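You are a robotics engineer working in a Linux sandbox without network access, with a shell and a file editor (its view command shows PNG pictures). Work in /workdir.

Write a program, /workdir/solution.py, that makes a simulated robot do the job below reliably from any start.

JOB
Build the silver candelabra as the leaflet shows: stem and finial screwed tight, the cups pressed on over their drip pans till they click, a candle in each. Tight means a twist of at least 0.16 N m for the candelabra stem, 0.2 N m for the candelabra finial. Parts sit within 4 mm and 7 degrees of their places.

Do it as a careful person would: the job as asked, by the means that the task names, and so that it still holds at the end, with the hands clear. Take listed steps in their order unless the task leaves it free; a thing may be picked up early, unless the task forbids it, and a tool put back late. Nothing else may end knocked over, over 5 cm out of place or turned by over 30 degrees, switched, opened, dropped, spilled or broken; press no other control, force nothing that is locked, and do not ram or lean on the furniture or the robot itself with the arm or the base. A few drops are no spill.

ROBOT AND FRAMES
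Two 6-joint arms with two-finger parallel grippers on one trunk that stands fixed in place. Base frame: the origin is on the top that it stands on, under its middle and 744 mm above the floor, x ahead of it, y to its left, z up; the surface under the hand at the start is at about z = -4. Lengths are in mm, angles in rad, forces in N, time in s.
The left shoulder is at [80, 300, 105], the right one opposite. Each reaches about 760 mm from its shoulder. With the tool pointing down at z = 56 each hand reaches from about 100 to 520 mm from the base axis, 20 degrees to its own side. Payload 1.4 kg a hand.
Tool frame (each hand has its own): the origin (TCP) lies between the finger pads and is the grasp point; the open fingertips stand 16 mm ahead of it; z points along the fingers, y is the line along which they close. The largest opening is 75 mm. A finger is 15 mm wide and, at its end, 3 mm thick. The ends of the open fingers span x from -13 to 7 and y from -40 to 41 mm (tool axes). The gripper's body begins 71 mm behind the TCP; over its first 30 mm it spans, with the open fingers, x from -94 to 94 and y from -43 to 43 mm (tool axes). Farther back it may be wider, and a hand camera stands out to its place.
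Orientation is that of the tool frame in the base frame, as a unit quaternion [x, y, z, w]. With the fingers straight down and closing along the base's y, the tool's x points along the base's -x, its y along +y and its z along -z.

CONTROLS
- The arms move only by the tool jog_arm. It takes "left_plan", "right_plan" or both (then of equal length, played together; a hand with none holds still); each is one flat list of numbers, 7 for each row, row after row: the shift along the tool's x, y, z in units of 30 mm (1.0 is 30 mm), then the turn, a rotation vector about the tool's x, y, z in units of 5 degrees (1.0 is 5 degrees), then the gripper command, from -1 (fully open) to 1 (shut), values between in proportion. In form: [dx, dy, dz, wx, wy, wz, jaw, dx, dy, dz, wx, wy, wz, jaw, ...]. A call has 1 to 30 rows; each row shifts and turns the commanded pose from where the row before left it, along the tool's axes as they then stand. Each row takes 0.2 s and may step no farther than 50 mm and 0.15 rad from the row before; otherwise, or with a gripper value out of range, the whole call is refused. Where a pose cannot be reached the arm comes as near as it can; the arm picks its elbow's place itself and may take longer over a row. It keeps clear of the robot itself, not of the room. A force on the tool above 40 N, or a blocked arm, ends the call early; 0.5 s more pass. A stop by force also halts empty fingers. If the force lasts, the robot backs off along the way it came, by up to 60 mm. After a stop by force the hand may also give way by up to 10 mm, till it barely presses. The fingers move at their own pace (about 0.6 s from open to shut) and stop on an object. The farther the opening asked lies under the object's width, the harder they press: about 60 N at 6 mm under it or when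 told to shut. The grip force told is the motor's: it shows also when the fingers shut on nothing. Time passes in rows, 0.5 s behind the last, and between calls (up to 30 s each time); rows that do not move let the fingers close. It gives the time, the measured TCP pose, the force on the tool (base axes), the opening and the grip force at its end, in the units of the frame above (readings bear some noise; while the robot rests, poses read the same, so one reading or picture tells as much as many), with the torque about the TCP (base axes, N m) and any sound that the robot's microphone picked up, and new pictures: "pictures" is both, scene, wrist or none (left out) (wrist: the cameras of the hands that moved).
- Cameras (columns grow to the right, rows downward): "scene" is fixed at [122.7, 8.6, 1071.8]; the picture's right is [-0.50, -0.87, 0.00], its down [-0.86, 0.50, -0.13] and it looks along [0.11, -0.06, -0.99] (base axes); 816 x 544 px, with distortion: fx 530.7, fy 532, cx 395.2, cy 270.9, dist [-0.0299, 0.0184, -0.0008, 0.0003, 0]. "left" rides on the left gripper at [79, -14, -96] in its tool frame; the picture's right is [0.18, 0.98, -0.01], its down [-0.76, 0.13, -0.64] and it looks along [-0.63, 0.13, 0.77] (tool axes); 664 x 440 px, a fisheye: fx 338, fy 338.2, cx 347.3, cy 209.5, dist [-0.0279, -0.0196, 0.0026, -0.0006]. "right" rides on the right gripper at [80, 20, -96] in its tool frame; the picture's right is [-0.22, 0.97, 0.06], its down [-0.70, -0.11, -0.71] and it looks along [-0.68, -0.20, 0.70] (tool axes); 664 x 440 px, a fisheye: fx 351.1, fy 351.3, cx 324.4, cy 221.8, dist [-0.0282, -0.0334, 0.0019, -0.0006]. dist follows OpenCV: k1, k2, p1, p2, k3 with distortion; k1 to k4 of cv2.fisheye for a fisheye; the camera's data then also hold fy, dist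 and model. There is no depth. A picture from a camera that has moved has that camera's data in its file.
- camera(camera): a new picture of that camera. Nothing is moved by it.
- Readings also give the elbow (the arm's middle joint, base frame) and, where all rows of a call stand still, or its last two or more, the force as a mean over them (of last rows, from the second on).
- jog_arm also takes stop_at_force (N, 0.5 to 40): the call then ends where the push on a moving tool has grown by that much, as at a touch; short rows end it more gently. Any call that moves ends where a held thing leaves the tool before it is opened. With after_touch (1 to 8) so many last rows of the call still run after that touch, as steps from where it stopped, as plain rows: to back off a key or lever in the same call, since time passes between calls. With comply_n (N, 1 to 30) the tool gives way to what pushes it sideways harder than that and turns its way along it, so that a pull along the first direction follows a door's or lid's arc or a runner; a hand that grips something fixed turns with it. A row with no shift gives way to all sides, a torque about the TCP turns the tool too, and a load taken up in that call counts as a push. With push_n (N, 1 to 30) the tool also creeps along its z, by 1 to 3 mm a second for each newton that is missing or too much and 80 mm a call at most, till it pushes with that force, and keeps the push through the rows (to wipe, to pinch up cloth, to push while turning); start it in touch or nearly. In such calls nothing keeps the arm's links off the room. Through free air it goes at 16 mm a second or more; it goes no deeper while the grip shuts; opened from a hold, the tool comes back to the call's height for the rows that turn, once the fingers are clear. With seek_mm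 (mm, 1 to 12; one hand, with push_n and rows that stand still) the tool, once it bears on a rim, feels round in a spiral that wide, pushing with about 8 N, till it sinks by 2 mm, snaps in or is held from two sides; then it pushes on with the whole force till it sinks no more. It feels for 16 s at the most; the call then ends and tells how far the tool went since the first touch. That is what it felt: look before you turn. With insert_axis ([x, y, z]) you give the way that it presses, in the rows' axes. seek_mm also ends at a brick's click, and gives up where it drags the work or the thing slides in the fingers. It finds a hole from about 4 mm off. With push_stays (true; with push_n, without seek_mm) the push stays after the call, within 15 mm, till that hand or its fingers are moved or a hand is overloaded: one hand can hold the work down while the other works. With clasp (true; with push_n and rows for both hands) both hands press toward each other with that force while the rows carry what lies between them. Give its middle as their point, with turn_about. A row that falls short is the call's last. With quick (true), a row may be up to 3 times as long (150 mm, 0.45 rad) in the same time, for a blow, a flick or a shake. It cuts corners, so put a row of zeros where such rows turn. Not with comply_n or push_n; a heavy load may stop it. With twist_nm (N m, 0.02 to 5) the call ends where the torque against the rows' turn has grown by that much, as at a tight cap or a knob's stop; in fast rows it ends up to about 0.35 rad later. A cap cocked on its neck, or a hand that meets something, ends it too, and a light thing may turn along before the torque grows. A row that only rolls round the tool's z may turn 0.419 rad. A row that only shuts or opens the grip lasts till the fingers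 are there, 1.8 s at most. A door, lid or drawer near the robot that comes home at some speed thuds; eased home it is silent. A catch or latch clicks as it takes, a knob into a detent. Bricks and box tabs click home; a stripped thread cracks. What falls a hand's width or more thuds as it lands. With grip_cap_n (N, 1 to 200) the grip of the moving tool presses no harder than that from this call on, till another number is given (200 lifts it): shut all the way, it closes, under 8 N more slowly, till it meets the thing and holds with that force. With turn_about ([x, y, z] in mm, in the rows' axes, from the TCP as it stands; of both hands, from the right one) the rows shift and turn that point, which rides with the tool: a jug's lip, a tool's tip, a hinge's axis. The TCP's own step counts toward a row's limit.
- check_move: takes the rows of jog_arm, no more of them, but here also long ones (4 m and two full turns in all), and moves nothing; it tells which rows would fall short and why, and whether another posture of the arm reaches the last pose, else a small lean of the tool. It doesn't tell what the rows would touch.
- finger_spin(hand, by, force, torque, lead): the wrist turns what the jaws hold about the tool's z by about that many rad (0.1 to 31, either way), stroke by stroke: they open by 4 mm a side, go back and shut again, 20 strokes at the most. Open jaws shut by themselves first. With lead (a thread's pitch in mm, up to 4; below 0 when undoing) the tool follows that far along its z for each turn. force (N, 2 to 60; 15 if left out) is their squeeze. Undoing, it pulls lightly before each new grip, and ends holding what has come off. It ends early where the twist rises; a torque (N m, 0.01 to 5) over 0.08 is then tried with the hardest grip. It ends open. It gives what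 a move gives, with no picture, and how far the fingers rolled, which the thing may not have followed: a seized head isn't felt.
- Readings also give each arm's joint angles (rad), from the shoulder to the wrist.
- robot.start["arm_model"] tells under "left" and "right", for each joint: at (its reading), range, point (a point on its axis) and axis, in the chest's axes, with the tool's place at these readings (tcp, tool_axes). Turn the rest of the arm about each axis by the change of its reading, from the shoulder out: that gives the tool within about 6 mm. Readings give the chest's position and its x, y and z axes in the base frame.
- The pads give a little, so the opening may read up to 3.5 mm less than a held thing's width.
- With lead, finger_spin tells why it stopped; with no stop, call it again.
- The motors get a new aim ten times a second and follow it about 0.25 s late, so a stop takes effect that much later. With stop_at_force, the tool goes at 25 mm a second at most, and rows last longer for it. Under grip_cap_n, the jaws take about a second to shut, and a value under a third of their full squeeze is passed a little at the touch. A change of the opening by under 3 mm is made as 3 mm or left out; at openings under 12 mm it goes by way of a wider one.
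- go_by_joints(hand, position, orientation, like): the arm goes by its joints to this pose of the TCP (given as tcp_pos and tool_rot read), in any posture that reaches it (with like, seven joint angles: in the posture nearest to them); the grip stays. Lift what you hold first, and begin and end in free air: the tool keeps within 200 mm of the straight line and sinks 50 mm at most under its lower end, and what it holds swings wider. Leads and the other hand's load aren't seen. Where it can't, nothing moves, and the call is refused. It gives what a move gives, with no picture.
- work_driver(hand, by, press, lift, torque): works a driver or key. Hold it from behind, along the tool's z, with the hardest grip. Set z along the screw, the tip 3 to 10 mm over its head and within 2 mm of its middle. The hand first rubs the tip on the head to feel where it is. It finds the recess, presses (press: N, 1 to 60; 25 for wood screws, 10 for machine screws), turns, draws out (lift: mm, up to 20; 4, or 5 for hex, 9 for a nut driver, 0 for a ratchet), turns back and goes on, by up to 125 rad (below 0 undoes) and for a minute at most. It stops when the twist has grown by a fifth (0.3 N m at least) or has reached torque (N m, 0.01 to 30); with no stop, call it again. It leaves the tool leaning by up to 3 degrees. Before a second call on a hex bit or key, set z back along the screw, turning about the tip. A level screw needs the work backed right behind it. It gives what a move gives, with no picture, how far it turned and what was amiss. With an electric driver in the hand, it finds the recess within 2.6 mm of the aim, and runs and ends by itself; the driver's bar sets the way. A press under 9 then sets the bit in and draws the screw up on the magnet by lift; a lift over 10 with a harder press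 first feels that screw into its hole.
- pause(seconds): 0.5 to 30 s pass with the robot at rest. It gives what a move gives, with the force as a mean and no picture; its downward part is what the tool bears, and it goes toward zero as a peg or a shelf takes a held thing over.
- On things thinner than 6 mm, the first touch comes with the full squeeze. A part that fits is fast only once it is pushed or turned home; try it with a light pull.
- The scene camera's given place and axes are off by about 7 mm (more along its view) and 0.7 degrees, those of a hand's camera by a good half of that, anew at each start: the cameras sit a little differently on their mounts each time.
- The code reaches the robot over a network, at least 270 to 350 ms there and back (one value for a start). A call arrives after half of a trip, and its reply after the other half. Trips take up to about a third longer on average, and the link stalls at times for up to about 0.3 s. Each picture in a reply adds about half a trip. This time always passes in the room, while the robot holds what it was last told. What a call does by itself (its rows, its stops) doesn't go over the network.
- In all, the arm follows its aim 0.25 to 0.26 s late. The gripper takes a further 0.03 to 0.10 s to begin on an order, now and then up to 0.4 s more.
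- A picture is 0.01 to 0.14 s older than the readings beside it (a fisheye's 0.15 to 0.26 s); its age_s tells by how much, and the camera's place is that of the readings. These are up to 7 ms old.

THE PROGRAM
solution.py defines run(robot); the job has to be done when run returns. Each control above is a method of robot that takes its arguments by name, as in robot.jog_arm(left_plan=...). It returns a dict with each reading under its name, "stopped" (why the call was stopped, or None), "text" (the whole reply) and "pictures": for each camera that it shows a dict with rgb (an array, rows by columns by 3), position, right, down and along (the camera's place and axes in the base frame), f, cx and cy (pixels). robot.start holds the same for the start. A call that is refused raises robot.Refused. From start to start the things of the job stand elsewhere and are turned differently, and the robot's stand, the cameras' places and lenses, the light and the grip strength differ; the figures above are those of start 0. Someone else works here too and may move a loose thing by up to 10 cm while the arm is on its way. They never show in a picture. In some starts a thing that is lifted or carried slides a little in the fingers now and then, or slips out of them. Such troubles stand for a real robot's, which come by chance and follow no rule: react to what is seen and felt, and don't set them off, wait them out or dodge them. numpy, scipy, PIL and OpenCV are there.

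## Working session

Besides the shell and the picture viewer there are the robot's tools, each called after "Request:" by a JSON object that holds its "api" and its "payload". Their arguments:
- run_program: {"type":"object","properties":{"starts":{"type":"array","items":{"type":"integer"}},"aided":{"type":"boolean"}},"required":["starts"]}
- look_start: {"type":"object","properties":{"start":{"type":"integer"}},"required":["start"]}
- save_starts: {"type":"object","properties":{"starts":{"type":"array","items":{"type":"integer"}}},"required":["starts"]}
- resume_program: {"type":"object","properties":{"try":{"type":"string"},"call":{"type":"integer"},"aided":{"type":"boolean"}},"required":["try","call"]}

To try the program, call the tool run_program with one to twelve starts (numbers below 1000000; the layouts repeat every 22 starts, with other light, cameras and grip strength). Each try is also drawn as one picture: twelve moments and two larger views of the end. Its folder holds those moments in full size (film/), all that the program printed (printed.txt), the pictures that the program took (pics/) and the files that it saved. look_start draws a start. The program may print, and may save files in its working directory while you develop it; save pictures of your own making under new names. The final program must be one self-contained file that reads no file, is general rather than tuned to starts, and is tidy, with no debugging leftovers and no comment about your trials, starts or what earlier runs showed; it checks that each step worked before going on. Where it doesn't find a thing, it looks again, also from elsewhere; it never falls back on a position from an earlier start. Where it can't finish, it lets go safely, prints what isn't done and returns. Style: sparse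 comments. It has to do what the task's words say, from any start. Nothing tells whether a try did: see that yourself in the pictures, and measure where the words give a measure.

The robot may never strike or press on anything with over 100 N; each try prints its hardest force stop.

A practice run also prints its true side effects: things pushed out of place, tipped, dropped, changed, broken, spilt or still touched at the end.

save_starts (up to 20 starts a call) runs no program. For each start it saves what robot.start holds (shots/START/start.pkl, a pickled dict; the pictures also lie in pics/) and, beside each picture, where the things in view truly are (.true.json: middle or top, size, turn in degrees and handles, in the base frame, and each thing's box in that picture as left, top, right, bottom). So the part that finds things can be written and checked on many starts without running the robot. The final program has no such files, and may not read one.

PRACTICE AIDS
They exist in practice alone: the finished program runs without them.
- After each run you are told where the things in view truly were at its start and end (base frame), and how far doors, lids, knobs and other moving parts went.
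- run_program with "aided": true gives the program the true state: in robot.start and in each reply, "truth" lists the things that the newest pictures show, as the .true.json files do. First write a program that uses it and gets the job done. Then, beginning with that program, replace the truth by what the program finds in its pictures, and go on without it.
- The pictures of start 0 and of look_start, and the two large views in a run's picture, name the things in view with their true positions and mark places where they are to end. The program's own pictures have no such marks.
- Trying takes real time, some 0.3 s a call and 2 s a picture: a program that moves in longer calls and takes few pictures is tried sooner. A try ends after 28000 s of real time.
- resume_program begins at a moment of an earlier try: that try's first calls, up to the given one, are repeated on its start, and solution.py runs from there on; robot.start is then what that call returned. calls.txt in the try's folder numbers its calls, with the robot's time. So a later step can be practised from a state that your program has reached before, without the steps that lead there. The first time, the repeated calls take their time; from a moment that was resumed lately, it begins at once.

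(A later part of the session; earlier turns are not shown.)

```bash
cd /workdir; cat src/50_room.py
```

```text
# ---------------------------------------------------------------- keeping clear

def finger_points():
    points = []
    for z in (16, 11, 5, -2, -9, -16, -24, -33, -43, -54):
        edge = np.interp(-z, [-16, -5, 2, 15, 30, 40, 47], [-6, -13, -18, -32, -50, -70, -94])
        for x in np.linspace(edge, 7.5, int((7.5 - edge) / (9.5 - 0.2 * z)) + 2):
            points += [(x, 0, z), (x, min(8.6 - 0.35 * z, 26), z)]
    return np.array(points)


def beads(a, b, count, radius):
    return columns(np.linspace(a, b, count), [radius])


FINGER_POINTS = finger_points()
STAND = np.vstack([beads((60, y - 80, 30), (60, y + 80, 30), 5, 45) for y in (-300, 300)] + [(-20, 0, 60, 70)])
PARKED = np.array([-0.7, -0.35, 1.8, 0.95, np.pi / 2, 0])


def arm_balls(arm, q):
    """Centres and radii of balls that cover the arm, the hand and its camera."""
    camera = (88, 17 * arm.side, -106)
    by_link = ([beads((0, -16, z), (0, 16, z), 2, 31) for z in np.linspace(0, 264, 8)],
               [beads((50, 0, 55), (245, 0, 60), 6, 36)],
               [beads((50, 0, -74), (78, 0, -74), 2, 35), beads((40, 0, -25), (40, 0, -25), 1, 30)],
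               [beads((-44, 0, -95), (-44, 0, -175), 4, 32), beads(camera, camera, 1, 20),
                beads((0, 0, -110), camera, 5, 9)] + [beads((-84, y, -74), (-3, y, -74), 5, 12) for y in (-33, 0, 33)])
    by_link = [np.vstack(balls) for balls in by_link]
    return (np.concatenate([apply(T, balls[:, :3]) for T, balls in zip(arm.links(q), by_link)], -2),
            np.concatenate([balls[:, 3] for balls in by_link]))


def elbow_room(arm, Q, opening, now=False):
    """How far the arm is from where the robot stops it for its own sake, in units of 8 mm."""
    def body(arm, Q, opening):
        corners = FINGER_CORNERS[[1, 5, 7]] + np.broadcast_to(opening, len(Q))[:, None, None] * [0, 0.5, 0]
        corners = np.hstack([corners, corners[:, :2].mean(1, keepdims=True)])
        balls, radii = arm_balls(arm, Q)
        return np.hstack([balls, apply(arm.forward(Q), np.hstack([corners, corners * [1, -1, 1]]))]), np.r_[radii, [6] * 8]

    other, least = arm.other, np.inf
    postures = np.array([other.joints(), *other.next_postures] if now else [PARKED])
    (mine, radii), theirs = body(arm, Q, opening), body(other, postures, other.opening if now else 14)[0].reshape(-1, 3)
    wide = np.tile(radii + np.where(np.arange(len(radii)) < 22, 26, 10), len(postures))
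    for centres, radius, start in ((theirs, wide, 8), (mine[:, :14], radii[:14] + 7, 22), (STAND[:, :3], STAND[:, 3], 16)):
        A, B = mine[:, start:], np.swapaxes(centres, -1, -2)
        squares = (A * A).sum(-1, keepdims=True) - 2 * A @ B + (B * B).sum(-2, keepdims=True)
        least = np.minimum(least, ((np.sqrt(np.abs(squares)) - radius).min(-1) - radii[start:]).min(-1))
    return least / 8


def robot_in(view):
    """The robot's own bodies as they stood for that view."""
    arm, other = view.arm, view.arm.other
    balls, radii = arm_balls(arm, view.joints[0])
    return [*hand_bodies(view.pose @ inv(arm.mount), view.openings[0]), (Balls(balls[:14], radii[:14]), np.eye(4)),
            *hand_bodies(other.forward(view.joints[1]), view.openings[1]),
            (Balls(*arm_balls(other, view.joints[1])), np.eye(4))]


class Room:
    """The table, the parts on it, and all else as a map of heights."""
    CELL, CORNER, SIZE = 8.0, np.array([-120.0, -920.0]), (124, 214)

    def __init__(self, arms):
        self.arms, self.parts, self.fixtures, self.rng = arms, [], [Part("mast", np.eye(4))], np.random.default_rng(1)
        ahead = table_grid(self.CELL, 0)[..., 0]
        self.set_map(0.0, np.where(ahead > 540, 300, 112) * (ahead > 60))

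    def set_map(self, table, heights):
        self.table, self.heights = table, heights
        solid = (np.arange(48) + 0.5) * self.CELL < heights[..., None]
        solid[0, 0, 0] = True
        self.gap = np.float32(ndimage.distance_transform_edt(~solid) - 0.5 * ndimage.distance_transform_edt(solid)) * self.CELL

    @contextlib.contextmanager
    def imagining(self, parts):
        real, self.parts = self.parts, parts
        try:
            yield
        finally:
            self.parts = real

    def cells(self, P):
        at = ((P - [*self.CORNER, self.table]) / self.CELL).astype(int)
        return tuple(np.moveaxis(np.clip(at, 0, np.array(self.gap.shape) - 1), -1, 0))

    def distance(self, P, reach, parts):
        """Distance from points to the nearest thing; beyond their reach it may be too large."""
        d = np.minimum(self.gap[self.cells(P)], P[..., 2] - self.table)
        bottom = P[..., 2] - reach
        at = np.nonzero(bottom < max((p.top for p in parts), default=0))
        order = np.argsort(bottom[at])
        at = tuple(a[order] for a in at)
        X, bottom, reach, least = P[at], bottom[at], np.broadcast_to(reach, d.shape)[at], d[at]
        for part in parts:
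            offset = X[:np.searchsorted(bottom, part.top)] - part.centre
            near = np.nonzero(offset[:, 0] ** 2 + offset[:, 1] ** 2 < (part.breadth + reach[:len(offset)]) ** 2)[0]
            if len(near):
                least[near] = np.minimum(least[near], part.shape.distance((X[near] - part.pose[:3, 3]) @ part.pose[:3, :3]))
        d[at] = least
        return d

    def sight(self, point, eyes, parts):
        """The least room along the lines from the point to the eyes."""
        return self.distance(point + (eyes - point)[:, None] * np.linspace(0.1, 0.8, 12)[:, None], 20, parts).min(1)

    def clearance(self, arm, Q, opening, parts=None, now=False):
        """Room around the arm in each posture, in units of what is needed; under 0 it touches.

        Unless it is for now, the hand is empty and the other arm parked."""
        parts = [p for p in self.parts if p is not arm.part] if parts is None else parts
        tool = arm.forward(Q)
        finger = FINGER_POINTS + np.broadcast_to(opening, len(Q))[:, None, None] * [0, 0.5, 0]
        balls, radii = arm_balls(arm, Q)
        points = [balls[:, 8:], apply(tool, finger), apply(tool, finger * [1, -1, 1])]
        need = [np.where(radii[8:] > 30, 10, 6), *[1 + 0.06 * norm(FINGER_POINTS - 16 * UP)] * 2]
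        if now and arm.part is not None:
            points.append(apply(tool @ arm.hold, arm.part.shape.sparse[::3]))
            need.append(np.full(points[-1].shape[1], 6))
        P, need = np.concatenate(points, 1), np.concatenate(need)
        size = np.r_[radii[8:], np.zeros(len(need) - len(radii[8:]))]
        d = self.distance(P, size + 5 * need, parts + self.fixtures)
        return np.minimum(((d - size) / need).min(1), elbow_room(arm, Q, opening, now))

    def route(self, arm, goal, tried=0):
        """Corners of a joint path to the goal."""
        start, rng = arm.joints(), np.random.default_rng(tried)
        if play(goal) < 0:
            raise Failed("the goal is out of reach")
        opening = max(arm.opening, arm.jaw)
        ends = self.clearance(arm, np.array([start, goal]), opening, now=True)

        def shortfall(corners):
            Q = np.vstack([np.linspace(a, b, int(np.abs((a - b) * [2, 2, 2, 1, 1, 1]).max() / 0.08) + 2)
                           for a, b in zip(corners, corners[1:])])
            wanted = np.minimum(ends[0] + 8 * norm(Q - start), ends[1] + 8 * norm(Q - goal)) - 0.5
            folded = outreach(Q).min() < min(25, *outreach(Q[[0, -1]])) - 8
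            return np.max(np.minimum(wanted, 3) - self.clearance(arm, Q, opening, now=True)) + 9 * folded

        best = (shortfall([start, goal]) if not tried else np.inf, [start, goal])
        for attempt in range(150):
            if best[0] <= attempt / 100:
                break
            shares = np.array([[0.5]] if attempt % 2 else [[0.15], [0.85]])
            vias = start + shares * (goal - start)
            vias += min(1, 0.2 + attempt / 40) * (rng.normal(0, 0.35, vias.shape) + [0, -0.5, -0.15, 0, 0, 0])
            vias = np.clip(vias, np.maximum(LOW + 0.1, [-9, -0.6, 0.5, -9, -9, -9]), HIGH - 0.1)
            corners = [start, *vias, goal]
            if np.abs(arm.inverse(arm.forward(vias)) - vias).max() < 1e-3:
                best = min(best, (shortfall(corners), corners), key=first)
        if best[0] > 2.7:
            raise Failed("there is no clear way")
        return np.array(best[1])

    def viewpoints(self, arm, focus, rate, near=165, far=340, now=True):
        """Clear postures whose camera has the focus in view, best first, and their costs."""
        count = 5000
        Q = self.rng.uniform([-0.8, 0.2, 1.5, -0.3, 0.6, -1.8], [0.8, 0.2, 1.5, 2.2, 2.54, 1.8], (count, 6))
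        Q[:, 0] += arm.side * heading(focus - arm.base)
        R = (arm.forward(Q) @ arm.mount)[:, :3, :3]
        ray = unit(self.rng.uniform([-0.45, -0.42, 1], [0.45, -0.15, 1], (count, 3)))
        eyes = focus - (R @ ray[..., None])[..., 0] * self.rng.uniform(near, far, (count, 1))
        Q = arm.inverse(frame(R, eyes) @ inv(arm.mount))
        Q, eyes = Q[strain(Q) < 5], eyes[strain(Q) < 5]
        cost = rate(eyes) + strain(Q) + 0.1 * norm(Q - arm.joints())
        best = np.argsort(cost)[:300]
        Q, eyes, cost = Q[best], eyes[best], cost[best]
        room = self.clearance(arm, Q, arm.opening, now=now) if len(Q) else cost
        cost = cost + 0.3 * np.maximum(5 - room, 0)
        best = np.argsort(np.where(room > 2.9, cost, np.inf))[:(room > 2.9).sum()]
        return Q[best], eyes[best], cost[best]


# ---------------------------------------------------------------- choosing holds

BACK, HOPELESS = frame(p=(0, 0, -45)), 40
HAND_CORNERS = np.array([(7.5, 0, 16), (-6, 0, 16), (-94, 26, -47), (7.5, 36, -66), (-76, 0, -180), (105, 15, -95)])


def strain(q, margin=0.0):
    """The cost of postures near the joints' ends or stretched out."""
    stretched = np.maximum(0.62 - q[..., 2], 0) / 0.2 + np.maximum(np.abs(q[..., 4] - np.pi / 2) - 0.9, 0) / 0.3
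    cramped = np.maximum(0.25 + margin - play(q), 0) / (0.25 - margin)
    folded = np.maximum(60 - outreach(q), 0) / 25
    return np.where((play(q) > 0.04) & (folded < 1.5), cramped ** 2 + stretched ** 2 + folded ** 2, np.inf)


def crowding(clearance):
    return np.maximum(2.5 - clearance, 0) ** 2 / 3 + 8 * np.maximum(0.3 - clearance, 0)


def lowest(tool, opening):
    """The height of the hand's lowest corner."""
    x, y, z, height = np.moveaxis(tool[..., 2, :], -1, 0)
    return height + (np.stack([x, -abs(y), z], -1) @ HAND_CORNERS.T).min(-1) - abs(y) * opening / 2


def lies(pose):
    return 0.6 < tilt(pose) < 2.5


def wedge(tool):
    """Where one finger is much the lower, the shift that brings it close up to the part."""
    return 4.5 * np.sign(tool[..., 2:3, 1]) * np.clip(4 * abs(tool[..., 2:3, 1]) - 1, 0, 1) * tool[..., :3, 1]


def hold_costs(room, arm, part, pose, lift, wanted=slice(None), holds=None, roughly=False, margin=0.0):
    """What it costs this arm to have the part at that pose in each grasp, and to come and go."""
    grasps = GRASPS[part.kind]
    opening, itself, makeshift = np.array([0 if arm.part is None else arm.opening + 12]), [], True
    if holds is None:
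        holds, opening, itself = grasps.poses[wanted], grasps.opening[wanted], [Part(part.kind, pose)]
        makeshift = ~grasps.proper[wanted][:, None, None]
    tool = pose @ holds
    tool[..., :3, 3] += wedge(tool) * makeshift * lies(pose)
    height = lowest(tool, opening[:, None]) - room.table
    at = (tool[..., 2, 2] < 0.2) & (height > -3)
    Q, cost = np.zeros((3, *at.shape, 6)), np.full(at.shape, np.inf)
    Q[:, at] = arm.inverse(np.stack([tool[at], tool[at] @ BACK, shifted(tool[at], lift)]))
    cost[at] = strain(Q[:, at], margin).max(0) + (tool[at][:, 2, 1] / 0.35) ** 2 * lies(pose)
    if roughly:
        return cost + crowding(height)
    others = [p for p in room.parts if p is not part and norm(p.centre - pose[:3, 3]) < 450]
    for q, parts in ((Q[0], others + itself), (Q[1], others), (Q[2], others)):
        places = np.argwhere(cost < HOPELESS)
        for start in range(0, len(places), 100):
            at = tuple(places[start:start + 100].T)
            cost[at] += crowding(room.clearance(arm, q[at], opening[at[0]], parts) - 7 * margin)
    return np.where(cost < HOPELESS, cost, np.inf)


def lift_for(part):
    """How far a part goes straight up before it is free."""
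    return 35 if tilt(part.pose) < 0.5 and (part.kind in ("arm", "candle") or part.centre[2] > 70) else 14
```

```bash
cd /workdir; cat src/70_hands.py
```

```text
# ---------------------------------------------------------------- looking round

LOOKOUTS = ((-0.1, 1.75, 1.44, 2.1, -1.88), (0.12, 1.27, 1.35, 1.05, 1.95),
            (-0.3, 1.66, 1.43, 1.44, 0.15), (0.1, 1.35, 1.43, 1.25, -0.7))
SWEEP = {"left": np.linspace(1.2, -0.8, 12), "right": np.linspace(1.2, -1.5, 16)}


class Eyes:
    def __init__(self, robot):
        self.arms = [Arm(name, robot) for name in SIDE]
        self.arms[0].other, self.arms[1].other = self.arms[::-1]
        self.room, self.ground, self.doubt = Room(self.arms), None, None

    def look(self, arm):
        arm.send([], 1, pictures="wrist")
        view = View(arm.reply["pictures"][arm.name])
        view.arm, view.pose = arm, arm.pose() @ arm.mount
        view.joints, view.openings = [arm.joints(), arm.other.joints()], [arm.opening, arm.other.opening]
        view.clutter = robot_in(view)
        return view

    def move(self, arm, q):
        arm.correct(-arm.correction)
        for tried in range(3):
            if not arm.aim_known:
                arm.settle()
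            try:
                path = arm.rows_through(self.room.route(arm, q, tried))
                arm.bias *= np.exp(-2 * norm(q - arm.joints()))
                arm.follow(path, rest=0)
                arm.settle()
                return arm.learn(q)
            except Lost:
                raise
            except Failed:
                if tried == 2:
                    raise

    def reach(self, arm, tool):
        arm.correct(-arm.correction)
        self.move(arm, arm.inverse(tool))

    def park(self, arm):
        arm.next_postures = arm.other.next_postures = []
        if np.abs(arm.joints() - PARKED).max() > 0.1:
            self.move(arm, PARKED)
        if arm.part is None and arm.jaw != 14:
            arm.grip(14, 200)

    def sweep(self):
        views = []
        for arm in self.arms:
            self.park(arm)
        for arm in self.arms:
            for k, turn in enumerate(SWEEP[arm.name]):
                q = np.r_[turn, LOOKOUTS[k % 4]]
                if self.room.clearance(arm, q[None], arm.opening, now=True)[0] > 1.5:
                    with contextlib.suppress(Failed):
                        self.move(arm, q)
                        views.append(self.look(arm))
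            self.park(arm)
        return views

    def peek(self, point, count=2, near=200, steep=0.9):
        """Views of a point from near by, from above and from different sides."""
        views = []

        def rate(eyes):
            way = unit(eyes - point)
            alike = sum(np.maximum(0.6 - norm(way - unit(v.eye - point)), 0) for v in views)
            blocked = self.room.sight(point, eyes, self.room.parts + self.room.fixtures) < 8
            return norm(eyes - point) / 150 + 4 * np.maximum(np.abs(steep - way[:, 2]) - 0.1, 0) + 4 * alike + 2 * blocked

        for _ in range(count):
            options = []
            for arm in self.arms:
                if norm(point - arm.base) < 950:
                    Q, _, cost = self.room.viewpoints(arm, point, rate, near, near + 260, now=False)
                    options += [(c, arm, q) for c, q in zip(cost[:1], Q)]
            if options:
                _, arm, q = min(options, key=first)
                with contextlib.suppress(Failed):
                    self.park(arm.other)
                    self.move(arm, q)
                    views.append(self.ground.register(self.look(arm)))
        return views

    def built(self):
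        return [p for p in self.room.parts if p.placed]

    def resting_on(self, host):
        direct = [p for p in self.built() if p.seat and p.seat.host is host]
        return direct + [p for part in direct for p in self.resting_on(part)]

    def missing(self):
        return {kind: count - sum(p.kind == kind for p in self.room.parts) for kind, count in NEEDED.items()}

    def explore(self):
        room, views = self.room, self.sweep()
        self.ground = ground = Ground(self.arms, views, calibrate(self.arms, views))
        spots = table_grid(STEP, 0)[..., :2]
        from_arms, from_trays = (np.min([norm(spots - p[:2]) for p in points], 0) for points in (
            [a.base for a in self.arms], [np.array([300, -150]), *(p.centre for p in ground.trays)]))
        self.doubt = np.float32(0.4 * grown(ground.covered([], 190), -10) + 0.3 * footprint(ground.mats, -20) + ~grown(ground.top, 20)
                                + np.maximum(from_arms - 620, 0) / 600 + np.maximum(from_trays - 380, 0) / 400)
        room.fixtures, chart = ground.fixtures, Chart(ground, views)
        room.parts, unsure = chart.search(NEEDED, room.fixtures, self.doubt)
        room.set_map(ground.table, ground.heights(room.parts + unsure))
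        self.seek(chart, [p.centre for p in unsure if self.missing()[p.kind]], self.doubt, 14)
        room.set_map(ground.table, ground.heights(room.parts))

    def seek(self, chart, hints, doubt, patience):
        """Has a closer look at the likeliest spots till nothing is missing."""
        room, spots = self.room, table_grid(STEP, 0)[..., :2]
        seen, chart.bodies = np.zeros(doubt.shape, bool), [p.body for p in room.parts if p.top > room.table + 60]
        for _ in range(patience):
            if not any(self.missing().values()):
                break
            hints = [h for h in hints if not seen[map_cell(h)] and all(norm(h - p.centre) > 20 for p in room.parts)]
            promise = chart.glints(room.parts + room.fixtures, doubt) + 0.35 * np.exp(-blur(chart.sums[1, ..., 3], 8) / 0.3)
            spot = hints.pop(0)[:2] if hints else spots.reshape(-1, 2)[np.argmax(promise - 2 * seen)]
            for view in self.peek(np.r_[spot, room.table + 15]):
                chart.add(view)
            away = norm(spots - spot)
            seen |= away < 60
            room.parts += chart.search(self.missing(), room.parts + room.fixtures, np.minimum(doubt, 0.1) + (away > 130), 14)[0]

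    def examine(self, part):
        """Has a closer look at a loose part."""
        chart, part.examined = Chart(self.ground, []), True
        chart.views = self.peek(part.centre, 3)
        if chart.views and chart.merit(part, [p for p in self.room.parts + self.room.fixtures if p is not part]) < 0.95:
            raise Lost(part, part.centre)

    def find_again(self, where):
        """Looks for what is missing: round that point, then all over the table."""
        room, chart = self.room, Chart(self.ground, [], [p.body for p in self.room.parts if p.placed])
        for view in self.peek(np.r_[where[:2], room.table + 15], 3, 270):
            chart.add(view)
        doubt = self.doubt + np.maximum(norm(table_grid(STEP, 0)[..., :2] - where[:2]) - 130, 0) / 500
        for patience in (2, 12):
            found, unsure = chart.search(self.missing(), room.parts + room.fixtures, doubt, 40)
            room.parts += found
            self.seek(chart, [p.centre for p in unsure if self.missing()[p.kind]], doubt, patience)
            if patience == 12 or not any(self.missing().values()):
                return
            doubt = self.doubt
            for view in self.sweep():
                chart.add(self.ground.register(view))


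# ---------------------------------------------------------------- handling parts

SLIPS = np.array([(0, 15, 0), (0, 32, 0), (0, 52, 0), (18, 0, 0), (0, 0, 18), (13, 0, 13), (13, 0, -13)])


class Hands(Eyes):
    def neighbours(self, *parts):
        return [p.body for p in self.room.parts + self.room.fixtures if p not in parts and gaps(parts[0], p).min() < 120]

    def finger_room(self, tools, opening):
        finger = FINGER_POINTS + [0, opening / 2, 0]
        points = apply(tools, np.vstack([finger, finger * [1, -1, 1]]))
        return self.room.distance(points, 10, self.room.parts + self.room.fixtures).min(-1)

    def close_in(self, arm, tool, wedging, thin):
        """Puts the open fingers round the part.

        A thin part is safe in them only if they go on till they touch what it lies on.
        When wedging, the lower finger is pressed on the table and the other does the closing."""
        slide, goal = 1.2 * wedge(tool) * wedging, shifted(tool, wedge(tool) * wedging)
        if thin:
            deeper = self.finger_room(goal @ frame(p=np.arange(0, 4, 0.5)[:, None] * UP), arm.jaw) > 0.2
            goal = goal @ frame(p=(1.5 + 0.5 * np.cumprod(deeper).sum()) * UP)
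        start = shifted(goal, 0.4 * norm(slide) * UP - slide)
        near = start @ frame(p=-22 * UP)
        arm.follow(arm.line(near, 8) + arm.line(start, 6, near), rest=1)
        arm.trim(start, 10 * UP, (2, 2, 1.5, 3, 3, 3), 2)
        if norm(slide) > 1:
            touches = self.finger_room(shifted(goal, -3 * UP)[None], arm.jaw)[0] < 0
            arm.follow(arm.towards(straight(start, goal, 4)), np.arange(1, 5) * touches, 16 * UP)

    def take_hold(self, arm, part, grasp):
        grasps = GRASPS[part.kind]
        self.park(arm.other)
        arm.jaw = grasps.opening[grasp[0]]
        self.reach(arm, part.pose @ grasps.poses[grasp] @ BACK)
        view = self.look(arm)
        pose, score = fit([view], *part.body, freedom([3.5, 3.5, 1.2], [1.5, 1.5, 4]), self.neighbours(part))
        if score < 0.8 * PLAIN[part.kind]:
            raise Lost(part, part.centre)
        arm.correct(part.centre - apply(pose, part.shape.centre))
        part.pose = shifted(pose, arm.correction)
        self.close_in(arm, part.pose @ grasps.poses[grasp], lies(part.pose) and not grasps.proper[grasp[0]], part.kind == "arm")
        arm.grip(0, grasps.force, rest=3)
        if not 0.85 * grasps.width[grasp[0]] - 2 < arm.opening < grasps.width[grasp[0]] + 5:
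            self.let_go(arm, grasps.opening[grasp[0]])
            raise Lost(part, part.centre)
        arm.part, arm.hold, arm.width = part, inv(arm.pose()) @ part.pose, arm.opening
        arm.hold[1, 3] -= apply(arm.hold, grasps.poses[grasp][:3, 3])[1]

    def pick(self, arm, part, grasp):
        self.take_hold(arm, part, grasp)
        tool, lift = arm.pose(), lift_for(part)
        lifted = shifted(tool, lift * UP)
        arm.follow(arm.line(lifted, 7) + (arm.line(tool @ BACK, 12, lifted) if lift < 20 else []))
        if arm.pose()[2, 3] < lifted[2, 3] - 22 and not self.work_loose(arm):
            self.let_go(arm)
            raise Failed(f"the {part.kind} sticks")
        self.find_hold(arm, [self.look(arm)], 2)

    def rock(self, arm, pose, tip, step, angle, push):
        """Pushes the held part down from that pose by a step, while it circles about its tip."""
        t, point = np.linspace(0, 1, 13 if angle else 5)[1:, None], apply(arm.hold, tip)
        circle = np.c_[np.cos(3 * np.pi * t), np.sin(3 * np.pi * t), 0 * t] * np.minimum(1, 7.5 * t * (1 - t))
        poses = pose @ frame(rotation(circle * angle * DEG), tip - step * t * UP) @ frame(p=-tip)
        arm.follow(arm.towards(poses @ inv(arm.hold), point), np.interp(t[:, 0], [0, 0.5], np.resize(push, 2)), point, 1)

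    def hold_down(self, arm, tray, near):
        """Presses the fingertips on the tray close to that point."""
        room, count, tip = self.room, 1500, 16 * UP
        spots = apply(tray.pose, room.rng.uniform([-145, -100, 8], [145, 100, 8], (count, 3)))
        Q = room.rng.uniform([0, 0.2, 1.5, 0.9, 1.1, -1.8], [0, 0.2, 1.5, 2, 2.05, 1.8], (count, 6))
        Q[:, 0] = arm.side * heading(near - arm.base)
        tools = frame(arm.forward(Q)[:, :3, :3], spots + 20 * UP) @ frame(p=-tip)
        Q = arm.inverse(tools)
        cost = norm(spots - near) / 60 + strain(Q) + 8 * (1 + tools[:, 2, 2])
        best = [k for k in np.argsort(cost)[:400] if cost[k] < 99 and room.clearance(arm, Q[k, None], arm.opening, now=True)[0] > 3]
        if not best:
            raise Failed("no hand can hold the tray")
        self.move(arm, Q[best[0]])
        path = arm.line(shifted(tools[best[0]], -24 * UP), 4)
        arm.follow(path + path[-1:] * 8, np.r_[np.zeros(len(path)), np.linspace(3, 26, 8)], tip)

    def work_loose(self, arm):
        """Rocks and pulls a part that sticks, while the other hand holds its tray down. Tells if it came."""
        part, helper, free = arm.part, arm.other, False
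        with contextlib.suppress(Failed):
            self.rock(arm, part.pose, 0 * UP, 0, 0, 0)
            for tray in [t for t in self.ground.trays if gaps(part, t).min() < 5]:
                self.hold_down(helper, tray, part.centre)
            for pull in range(3, 28, 3):
                if not free:
                    self.rock(arm, part.pose, 0 * UP, -1, 4, (3 - pull, -pull))
                    free = (arm.pose() @ arm.hold - part.pose)[2, 3] > 15 + pull / 2
                    self.report(arm, None, f"pull {pull}")
        arm.settle()
        arm.follow(arm.line(shifted(arm.pose(), 15 * free * UP), 5))
        helper.settle()
        helper.follow(helper.line(shifted(helper.pose(), 30 * UP), 6))
        self.park(helper)
        return free

    def find_hold(self, arm, views, doubt=1.0):
        """Sees how the part sits between the fingers; if it may have slid, tries more widely."""
        part, tool = arm.part, arm.pose()

        def attempt(hold, doubt, handicap):
            free = doubt * freedom([1.2, 0.6, 1.2], np.array([1.2, 2, 1.2]), tool[:3, :3])
            if len(views) > 1:
                free = np.c_[free, np.r_[2.5 * unit(tool[:3, 3] - views[0].eye), 0, 0, 0]]
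            pose, score = fit(views, part.shape, tool @ hold, free, [p.body for p in self.built()], apply(inv(hold), 8 * UP))
            return score / (handicap + (norm(difference(tool @ arm.hold, pose)[3:]) / 1.3) ** 2), inv(tool) @ pose

        score, hold = attempt(arm.hold, min(doubt, 0.7) if part.kind == "pan" else doubt, 1)
        turns = SLIPS if part.kind == "arm" else SLIPS[:3]
        for size in (DEG, DEG / 2) if score < 0.32 else ():
            score, hold = max((score, hold), *(attempt(turned(hold, rotation(size * turn), 8 * UP), 3, 1.1)
                                               for turn in [0 * UP, *turns, *-turns]), key=first)
        if score > 0.6 * PLAIN[part.kind]:
            arm.hold = hold
        part.pose = tool @ arm.hold

    def let_go(self, arm, opening=None):
        opening = opening or arm.opening + (10 if arm.opening < 12 else 16)
        arm.part = None
        arm.relax()
        arm.grip(opening)
        arm.follow(arm.line(arm.pose() @ BACK, 9))

    def turn_for(self, arm, pose, lift=30 * UP, extra=lambda tools: 0, roughly=False):
        """Picks, of the part's equal turns, the one in which the arm best brings it to that pose."""
        count = GRASPS[arm.part.kind].poses.shape[1]
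        holds = frame(about(2, np.arange(count) * 2 * np.pi / count)) @ inv(arm.hold)
        cost = hold_costs(self.room, arm, arm.part, pose, lift, holds=holds[None], roughly=roughly)[0] + extra(pose @ holds)
        arm.hold = inv(holds[cost.argmin()])
        return cost.min()

    def put_down(self, arm, pose):
        part, rests = arm.part, resting(arm.part.kind)[0][:, 2, :3]
        topples = (norm(rests - pose[2, :3]) if part.kind == "arm" else abs(np.arccos(rests[:, 2]) - tilt(pose))).min() > 0.4
        part.moves += 1
        self.reach(arm, shifted(pose, 30 * UP) @ inv(arm.hold))
        self.find_hold(arm, [self.look(arm)])
        tool = pose @ inv(arm.hold)
        arm.follow(arm.line(shifted(tool, 7 * UP), 6))
        arm.trim(shifted(tool, 7 * UP), tolerance=(6, 6, 3, 2, 2, 2), tries=2)
        path = arm.line(shifted(arm.pose(), (tool[2, 3] - 2 - arm.pose()[2, 3]) * UP), 2.5)
        arm.follow(path, np.linspace(0, 1 + part.weight, len(path)))
        part.pose = shifted(pose, (arm.pose() - tool)[:3, 3] * [1, 1, 0])
        self.let_go(arm)
        if topples:
            with contextlib.suppress(Failed):
                arm.follow(arm.line(arm.pose() @ BACK, 9))
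        else:
            pose, score = fit([self.look(arm)], *part.body, freedom([5, 5, 1], [2, 2, 8]), self.neighbours(part))
            part.pose = shifted(pose, (self.room.table - apply(pose, part.shape.sparse)[:, 2].min()) * UP)
        if topples or score < PLAIN[part.kind]:
            self.room.parts.remove(part)
            known = len(self.room.parts)
            self.find_again(part.centre)
            for found in self.room.parts[known:]:
                found.moves = part.moves
```

```bash
cd /workdir; cat src/90_planning.py
```

```text
# ---------------------------------------------------------------- planning

HOSTS = {"stem": "foot", "hub": "stem", "finial": "hub", "arm": "hub", "pan": "arm", "cup": "arm", "candle": "cup"}
STAGE = {kind: k for k, kind in enumerate(["foot", *HOSTS])}
STEADY = {"arm": [80, -80], "cup": [0, 77], "pan": [0], "candle": [0]}
DETOUR, TOPPLE = 3.0, 3.0


def seats_for(kind, parts, hub_turn=0.0):
    """The seats for that kind, each with the part that sits in it."""
    turns = np.arange(4) * np.pi / 2 if kind == "arm" else [hub_turn * (kind == "hub")]
    seats = [Seat(kind, host, turn) for host in parts if host.placed and host.kind == HOSTS[kind] for turn in turns]
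    return [(seat, next((p for p in parts if p.kind == kind and norm(seat.miss(p.pose) * [1, 1, 0.4]) < 14), None)) for seat in seats]


def steady(kind):
    """Some of the poses in which a part can be left lying or standing."""
    poses = resting(kind)[0]
    angles = np.round(np.arctan2(poses[:, 2, 1], poses[:, 2, 2]) / DEG)
    return np.vstack([poses[angles == a][::max(1, (angles == a).sum() // 12)] for a in STEADY.get(kind, RESTS[kind])])


class Stops:
    """Poses to set a part down in on its way. Their costs are rough till they come into question."""

    def __init__(self, room, part, poses, fees, wanted):
        self.room, self.part, self.poses, self.fees, self.wanted = room, part, poses, fees, wanted
        self.costs, self.exact = None, np.zeros(len(poses), bool)

    def cost(self, pose, roughly):
        return np.float32([hold_costs(self.room, arm, self.part, pose, 30 * UP, self.wanted, roughly=roughly).min(-1) for arm in self.room.arms])

    def best(self, source, goal, topple=np.inf):
        """The cost by way of the best stop, its pose, and the cost of each hold there. No pose means toppling."""
        if self.costs is None:
            self.costs = np.array([self.cost(pose, True) for pose in self.poses])
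        while True:
            there, onward = ((self.costs + end[:, self.wanted]).min((1, 2)) for end in (source, goal))
            toppled = topple + (self.costs.min(2) + source.min(1)).min(1)
            total = np.minimum(there, toppled) + np.minimum(onward, HOPELESS) + self.fees
            k = total.argmin()
            if self.exact[k] and toppled[k] < there[k]:
                return total[k], None, goal
            if self.exact[k]:
                costs = np.full(source.shape, np.inf)
                costs[:, self.wanted] = self.costs[k]
                return total[k], self.poses[k], costs
            self.costs[k], self.exact[k] = self.cost(self.poses[k], False), True

    def toppling(self, source, goal):
        """Like best, for a tipped pose from which the part falls into a good stop."""
        fees = self.fees + (self.costs + goal[:, self.wanted]).min((1, 2)) + (self.costs.min(2) + source.min(1)).min(1)
        shape, grasps, face = self.part.shape, GRASPS[self.part.kind], self.poses[fees.argmin()][2, :3].round()
        level = lying(shape, between(face, UP))
        tips, skin = [], apply(level, shape.sparse)
        for (angle, fee), drop, turn in itertools.product(((56, 0), (64, 0.3), (71, 1)), (0, 8, 16), range(0, 360, 15)):
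            R = rotation(angle * DEG * about(2, turn * DEG)[0])
            corner = skin[np.argmin(skin @ R[2])]
            tip = shifted(turned(level, R, corner), (drop - corner[2]) * UP)
            tools, fee = tip @ grasps.poses, fee + (drop + apply(tip, shape.centre)[2]) / 20
            cost = crowding(lowest(tools, grasps.opening[:, None]) / 6) + 4 * tools[..., 2, 1] ** 2 + 2 * (1 + tools[..., 2, 2]) ** 3
            cost = cost.min(1) + source.min(0)
            tips.append((cost.min() + fee, fee, tip, np.argsort(cost)[:8]))
        tips = sorted(tips, key=first)[:8]
        good = [k for k in np.argsort(fees) if self.poses[k][2, :3] @ face > 0.9][:30]
        sites = [frame(about(2, heading(pose[:3, :3] @ level[0, :3])), [*apply(pose, shape.centre)[:2], self.room.table])
                 for pose in self.poses]
        poses, fees = zip(*[(sites[k] @ tip, fees[k] + fee) for k in good for _, fee, tip, _ in tips])
        stops = Stops(self.room, self.part, poses, np.array(fees), np.unique([holds for *_, holds in tips]))
        return stops.best(source, np.zeros(source.shape))


class Builder(Fitter):
    def __init__(self, robot):
        super().__init__(robot)
        self.grudges = {kind: np.zeros((2, len(g.cost))) for kind, g in GRASPS.items()}
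        self.hub_turn, self.lane, self.sites = 0.0, [], []

    def looking_ahead(self, kind):
        """The room as it will be once all parts of that kind are on."""
        parts = self.built()
        for stage in list(HOSTS)[:STAGE[kind]]:
            parts += [seat.ghost() for seat, sitter in seats_for(stage, parts, self.hub_turn) if sitter is None]
        return self.room.imagining(parts + [p for p in self.room.parts if STAGE[p.kind] > STAGE[kind] and not p.placed])

    def pick_costs(self, part):
        grasps, racked = GRASPS[part.kind], part.kind == "arm" and tilt(part.pose) < 0.3 and part.centre[2] < 70
        lift = (130 if racked else lift_for(part)) * UP
        costs = np.array([hold_costs(self.room, arm, part, part.pose, lift) for arm in self.arms])
        others = [p for p in self.room.parts if p is not part]
        for arm, cost in zip(self.arms, costs):
            eyes = apply(part.pose @ grasps.poses[cost < np.inf] @ BACK, arm.mount[:3, 3])
            hidden = np.clip((6 - self.room.sight(part.centre + 6 * UP, eyes, others)) / 4, 0, 3)
            cost[cost < np.inf] += hidden + 5 * np.maximum(0.45 - unit(eyes - part.centre)[:, 2], 0) * lies(part.pose)
        costs[np.argmax([norm(part.centre - arm.base) for arm in self.arms])] += 20 * racked
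        return costs + (np.where(grasps.proper, 0.3, 1 + 3 * racked) * grasps.cost + self.grudges[part.kind])[..., None]

    def seat_costs(self, seat, part, wanted=True):
        grasps = GRASPS[seat.kind]
        costs, wanted = np.full((2, len(grasps.cost)), np.inf), grasps.proper & wanted
        for arm, row in zip(self.arms, costs):
            cost = hold_costs(self.room, arm, part, seat.pose, seat.lift, wanted, margin=0.09)
            cost[cost < np.inf] += self.awkwardness(arm, seat, seat.pose @ grasps.poses[wanted][cost < np.inf])
            row[wanted] = (cost + cost ** 2 / 4).min(-1)
        return costs + 0.7 * grasps.cost

    def outlook(self, hub_turn):
        """How hard the seats will be to reach with the hub turned like that."""
        @functools.cache
        def arm_cost(k, *beside):
            with self.room.imagining([p for p in self.room.parts if p not in arms] + [arms[j] for j in beside]):
                return min(self.seat_costs(arms[k].seat, arms[k], abs(GRASPS["arm"].poses[:, 0, 1, 1]) < 0.1).min(), HOPELESS)

        self.hub_turn = hub_turn
        with self.looking_ahead("arm"):
            arms = [p for p in self.built() if p.kind == "arm"]
            total = min(sum(arm_cost(k, *sorted(j for j in order[:n] if (j - k) % 2)) for n, k in enumerate(order))
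                        for order in itertools.permutations(range(4)))
        for kind in ("hub", "pan", "cup", "candle"):
            with self.looking_ahead(kind):
                total += sum(min(self.seat_costs(p.seat, p).min(), HOPELESS) for p in self.built() if p.kind == kind)
        return total

    def space(self, parts):
        """For each map cell, how far it is to the table's rim, a fixed thing or one of those parts."""
        taken = footprint(parts + self.room.fixtures, 2) | ~grown(self.ground.top, -50)
        return ndimage.distance_transform_edt(~(taken | np.kron(self.room.heights > 0, np.ones((4, 4), bool)))) * STEP

    def free_spots(self, part):
        """Spots of the table that have room for the part, each with a fee."""
        cells, space = table_grid(STEP, self.room.table), self.space([p for p in self.room.parts if p is not part])
        away = np.min([norm((cells - point)[..., :2]) for point in [self.built()[0].centre, *self.lane]], 0)
        reaches = [norm((cells - arm.base)[..., :2]) for arm in self.arms]
        fee = (np.maximum(part.shape.radius + 45 - np.minimum(space, away - 95), 0) / 25) ** 2 + (away / 450) ** 2
        fee += np.maximum(100 - cells[..., 0], 0) / 40 + np.maximum(170 - norm(cells), 0) / 25
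        spots = []
        for reach in reaches * 3 + [np.maximum(*reaches)] * 3:
            cell = np.unravel_index(np.argmin(fee + ((reach - 340) / 130) ** 2), fee.shape)
            spots.append((DETOUR + fee[cell], cells[cell]))
            fee[norm(cells - cells[cell]) < 70] += 20
        return spots

    def stops(self, part, ends):
        poses, fees = zip(*[(shifted(rest, spot), fee) for fee, spot in self.free_spots(part) for rest in steady(part.kind)])
        return Stops(self.room, part, poses, np.array(fees), np.unique([np.argsort(end, axis=1)[:, :40] for end in ends]))

    def in_lane(self, lane):
        return [p for p in self.room.parts if not p.placed and norm((apply(p.pose, p.shape.sparse) - lane[:, None])[..., :2]).min() < 76]

    def find_lane(self):
        """A straight way over the table to where the seats are easier to reach."""
        home, space, options = self.built()[0].centre, self.space([]), []
        for length, turn in itertools.product((70, 120, 180), range(-90, 91, 15)):
            shift = length * about(2, turn * DEG)[0]
            lane = np.linspace(home, home + shift, 9)[1:]
            if space[map_cell(lane)].min() > min(space[map_cell(home)], 78):
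                self.shift_all(frame(p=shift))
                cost = min(map(self.outlook, np.arange(3) * np.pi / 6)) + 200 / (space[map_cell(lane[-1])] - 50)
                self.shift_all(frame(p=-shift))
                options.append((cost + DETOUR * len(self.in_lane(lane)) + self.room.rng.random(), lane))
        return min(options, key=first, default=(0, []))[1]

    def weigh_site(self):
        """Chooses the hub's turn for where the foot stands, and a lane to move it along if that is a bad spot."""
        home, turns = self.built()[0].centre, np.arange(9) * np.pi / 18
        if not self.sites or norm(home - self.sites[-1]) > 20:
            costs = np.array([self.outlook(turn) for turn in turns])
            self.lane = self.find_lane() if costs.min() > 15 + 8 * len(self.sites) else []
            self.hub_turn = turns[np.argmin(8 * np.log(costs) + np.log(np.roll(costs, 1) * np.roll(costs, -1)))]
            self.sites.append(home)

    def shift_foot(self):
        """Clears the lane, or moves the foot along it."""
        for part in self.in_lane(self.lane):
            if part.moves < 3 and (picks := self.pick_costs(part)).min() < 12:
                return self.set_aside(part, picks)
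        self.drag(self.lane[-1])
        self.inspect()

    def carry(self, part, picks, place, costs):
        """Takes the part to a seat or to a pose on the table."""
        grasps = GRASPS[part.kind]
        total = picks + 2 * np.maximum(picks - 4, 0) + np.minimum(costs, 25)[..., None]
        if total.min() == np.inf:
            raise Stuck(f"no hand can move the {part.kind}")
        side, *grasp = np.unravel_index(total.argmin(), total.shape)
        alike = np.exp(-4 * ((grasps.poses[:, 0] - grasps.poses[grasp[0], 0])[:, :3, :3] ** 2).sum((1, 2)))
        self.grudges[part.kind][side] += 0.3 + alike
        self.pick(self.arms[side], part, tuple(grasp))
        if isinstance(place, Seat):
            self.insert(self.arms[side], place, costs[side, grasp[0]])
        else:
            self.set_down(self.arms[side], place)
        self.grudges[part.kind][:] = 0

    def set_down(self, arm, *poses):
        """Puts the held part down in that pose, or else as best it can."""
        def best(options):
            return min([(fee + drop / 3 + self.turn_for(arm, shifted(pose, drop * UP)), shifted(pose, drop * UP))
                        for fee, pose in options for drop in (0, 6, 14)], key=first, default=(np.inf, None))

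        arm.correct(-arm.correction)
        part, (cost, pose) = arm.part, best([(0, pose) for pose in poses])
        if cost > 14:
            spots = [(fee + 2 * self.room.rng.random(), spot) for fee, spot in self.free_spots(part)]
            rests = [(fee, shifted(rest, spot)) for fee, spot in spots for rest in steady(part.kind)]
            rests.sort(key=lambda rest: rest[0] + self.turn_for(arm, shifted(rest[1], 6 * UP), roughly=True))
            hanging = [(fee + 8, shifted(lying(part.shape, about(2, heading(spot - arm.base)) @ FLIP @ arm.hold[:3, :3]), spot))
                       for fee, spot in spots]
            pose = best(rests[:15] + hanging)[1]
        self.turn_for(arm, pose)
        self.put_down(arm, pose)

    def aside(self, part, source):
        """A free spot where the part is easy to get at, and the cost of each hold there."""
        proper = np.where([GRASPS[part.kind].proper] * 2, GRASPS[part.kind].cost, np.inf)
        return self.stops(part, [source, proper]).best(source, proper)[1:]

    def set_aside(self, part, picks):
        self.carry(part, picks, *self.aside(part, picks.min(-1)))

    def make_room(self, kind):
        """Moves a part away that would be hard to get at under the growing candelabra. Tells if it did."""
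        for part in self.room.parts:
            if not part.placed and STAGE[part.kind] >= STAGE[kind] + (NEEDED[kind] == 1) and norm(part.centre - self.built()[0].centre) < 260:
                with self.looking_ahead(part.kind):
                    later = self.pick_costs(part).min()
                if later > 4 + 4 * part.moves ** 2 and (picks := self.pick_costs(part)).min() < min(later - 3, 8):
                    self.set_aside(part, picks)
                    return True
        return False

    def unblock(self, part, cost):
        """Moves a neighbour away that keeps the hand from the part. Tells if it did."""
        near = [p for p in self.room.parts if p is not part and not p.placed and norm(p.centre - part.centre) < 220]
        near, options = sorted(near, key=lambda p: norm(p.centre - part.centre) - p.top)[:5], []
        for group in [*itertools.combinations(near, 1), *itertools.combinations(near, 2)]:
            with self.room.imagining([p for p in self.room.parts if p not in group]):
                options.append((self.pick_costs(part).min() + DETOUR * len(group), group))
        for total, group in sorted(options, key=first)[:4]:
            picks, other = min(((self.pick_costs(p), p) for p in group), key=lambda o: o[0].min())
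            if total + picks.min() < min(cost, 60) - 4 * other.moves ** 2:
                self.set_aside(other, picks)
                return True
        return False

    def next_move(self, kind):
        """The first step of the easiest way to seat all parts of that kind: a part, its next place, the costs there."""
        seats, sitters = zip(*seats_for(kind, self.room.parts, self.hub_turn))
        sources = {p: self.pick_costs(p).min(-1) for p in self.room.parts if p.kind == kind and not p.placed}
        every, others = frozenset(range(len(seats))), [p for p in self.room.parts if p.kind != kind]

        @functools.cache
        def goal(k, filled):
            with self.room.imagining(others + [seats[j].ghost() for j in filled]):
                return self.seat_costs(seats[k], seats[k].ghost())

        @functools.cache
        def way(part, k, filled):
            source, end = sources[part], goal(k, filled)
            direct = ((source + end).min(), seats[k], end)
            if direct[0] <= DETOUR + source.min() + end.min():
                return direct
            cost, *stop = stops.best(source, end, TOPPLE if kind in ("arm", "pan") else np.inf)
            return min(direct, (cost + 2 * part.moves ** 2, *stop), key=first)

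        @functools.cache
        def plan(loose, filled):
            options = []
            for k in every - filled if loose else ():
                for part in {sitters[k]} & loose or loose:
                    cost, *place = way(part, k, filled)
                    rest = plan(loose - {part}, filled | {k})[0]
                    hard = np.clip(sources[part].min() - 3, 0, 99)
                    options.append((min(cost, 999) * (1 + len(loose) / 50) + hard * len(loose) + rest, part, *place))
            return min(options, key=first, default=(0,))

        taken = frozenset(k for k in every if sitters[k] and sitters[k].placed)
        ends = [*sources.values(), *(goal(k, filled - {k}) for k in every for filled in (taken, every))]
        stops = self.stops(next(iter(sources)), ends)
        part, place, costs = plan(frozenset(sources), taken)[1:]
        if place is None:
            source = sources[part]
            place, costs = min((stops.toppling(source + only, costs) for only in ([[0], [99]], [[99], [0]])), key=first)[1:]
            if (source + costs).min() > source.min() + 6 + 10 * part.moves:
                place, costs = self.aside(part, source)
        return part, place, costs

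    def install(self, kind):
        part, place, costs = self.next_move(kind)
        picks = self.pick_costs(part)
        if not part.examined and (picks.min() > 2 or part.merit < 1.15):
            self.examine(part)
        elif picks.min() < 4 or not self.unblock(part, picks.min()):
            self.carry(part, picks, place, costs)

    def inspect(self):
        """Finds the candelabra again, and gives up the parts that are no longer on it."""
        built = self.built()
        views = self.peek(np.mean([p.centre for p in built], 0), 3, 260, 0.6)
        if self.refit(views, freedom([4, 4, 0.5], [0, 0, 6 * (len(built) > 2)])) < 0.15:
            foot, away = built[0], norm(table_grid(STEP, 0)[..., :2] - built[0].centre[:2])
            views += self.peek(foot.centre, 3, 300)
            for found in sum(Chart(self.ground, views).search({"foot": 1}, self.room.fixtures, np.float32(away > 190)), [])[:1]:
                self.shift_all(frame(p=(found.centre - foot.centre) * [1, 1, 0]))
            self.refit(views, freedom([2, 2, 0.5], [0, 0, 20 * (len(built) > 2)]))
        for part in built[1:]:
            if fit(views, *part.body, freedom(1.5, 1.5), self.neighbours(part))[1] < 0.6 * PLAIN[part.kind]:
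                self.room.parts = [p for p in self.room.parts if p not in [part, *self.resting_on(part)]]
        for kind in HOSTS:
            for seat, sitter in seats_for(kind, self.room.parts, self.hub_turn):
                if sitter is None and self.missing()[kind]:
                    self.look_into(seat, views)

    def look_into(self, seat, views):
        """Finds a lost part that has stayed in or on its seat."""
        chart, rng, options = Chart(self.ground, []), self.room.rng, []
        chart.views = views
        for spread in np.linspace(0, 1, 14):
            turn = rotation(spread * rng.normal(0, [0.25, 0.25, 0.4]))
            part = Part(seat.kind, seat.pose @ shifted(turned(np.eye(4), turn, seat.tip), spread * rng.uniform(0, seat.depth) * UP))
            options.append((chart.merit(part, self.built()) - spread / 10, part))
        merit, part = max(options, key=first)
        if merit > 1.1:
            part.merit = merit
            self.room.parts.append(part)
            if seat.holds(part.pose):
                seat.take(part)

    def next_kind(self):
        return next((kind for kind in HOSTS if sum(p.kind == kind for p in self.built()) < NEEDED[kind]), None)

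    def slack(self, next_kind):
        """A part that sits but is not fast. If the top has turned back, the finial tightens both threads again."""
        for part in self.built():
            if part.kind in ("stem", "finial", "cup") and not part.fast and part.presses < 3:
                return part
            if part.kind == "finial" and next_kind in ("arm", "pan") and self.turned_back > 12 * DEG:
                return part

    def recover(self, trouble):
        if isinstance(trouble, Lost) and not trouble.part.placed and trouble.part in self.room.parts:
            self.room.parts.remove(trouble.part)
            self.doubt += 0.12 * (norm(table_grid(STEP, self.room.table + 15) - trouble.where) < 30)
        for arm in self.arms:
            if not arm.aim_known:
                arm.settle()
            if arm.part is None and self.room.clearance(arm, arm.joints()[None], arm.opening)[0] < 2:
                with contextlib.suppress(Failed):
                    self.let_go(arm)
        for arm in self.arms:
            if arm.part is not None:
                self.park(arm.other)
                with contextlib.suppress(Failed):
                    arm.follow(arm.line(shifted(arm.pose(), 25 * UP), 6))
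                self.set_down(arm)
        if not isinstance(trouble, Lost) or trouble.part.placed or trouble.where[2] > self.room.table + 70:
            self.inspect()
        if any(self.missing().values()):
            self.find_again(trouble.where if isinstance(trouble, Lost) else self.built()[0].centre)

    def build(self):
        self.explore()
        if self.missing()["foot"]:
            raise Stuck("the foot is not to be found")
        trouble, failures = None, 0
        for _ in range(150):
            try:
                if trouble:
                    self.recover(trouble)
                trouble, kind = None, self.next_kind()
                slack = self.slack(kind)
                if kind in ("stem", "hub"):
                    self.weigh_site()
                if slack:
                    (self.press_again if slack.kind == "cup" else self.screw)(slack)
                elif kind == "hub" and len(self.lane):
                    self.shift_foot()
                elif kind is None:
                    self.inspect()
                    if self.next_kind() is None:
                        return
                elif all(p.placed for p in self.room.parts if p.kind == kind):
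                    failures += 8
                    raise Failed(f"a {kind} is not to be found")
                elif not self.make_room(kind):
                    self.install(kind)
            except Failed as error:
                print(error)
                trouble, failures = error, failures + 1
            if failures > 30:
                break
        raise Stuck("too much has gone wrong")

    def withdraw(self):
        for arm in self.arms:
            with contextlib.suppress(Failed):
                if arm.part is not None:
                    self.set_down(arm)
        for arm in self.arms:
            with contextlib.suppress(Failed):
                self.park(arm)


def run(robot):
    builder = Builder(robot)
    try:
        builder.build()
        print("The candelabra is built.")
    except (Stuck, Failed, robot.Refused) as error:
        done = [p.kind for p in builder.built() if p.fast or p.kind not in ("stem", "finial", "cup")]
        left = [f"{count - done.count(kind)} {kind}" for kind, count in NEEDED.items() if done.count(kind) < count]
        print(f"Stopped, as {error}. Not done: {', '.join(left)}.")
    builder.withdraw()
```

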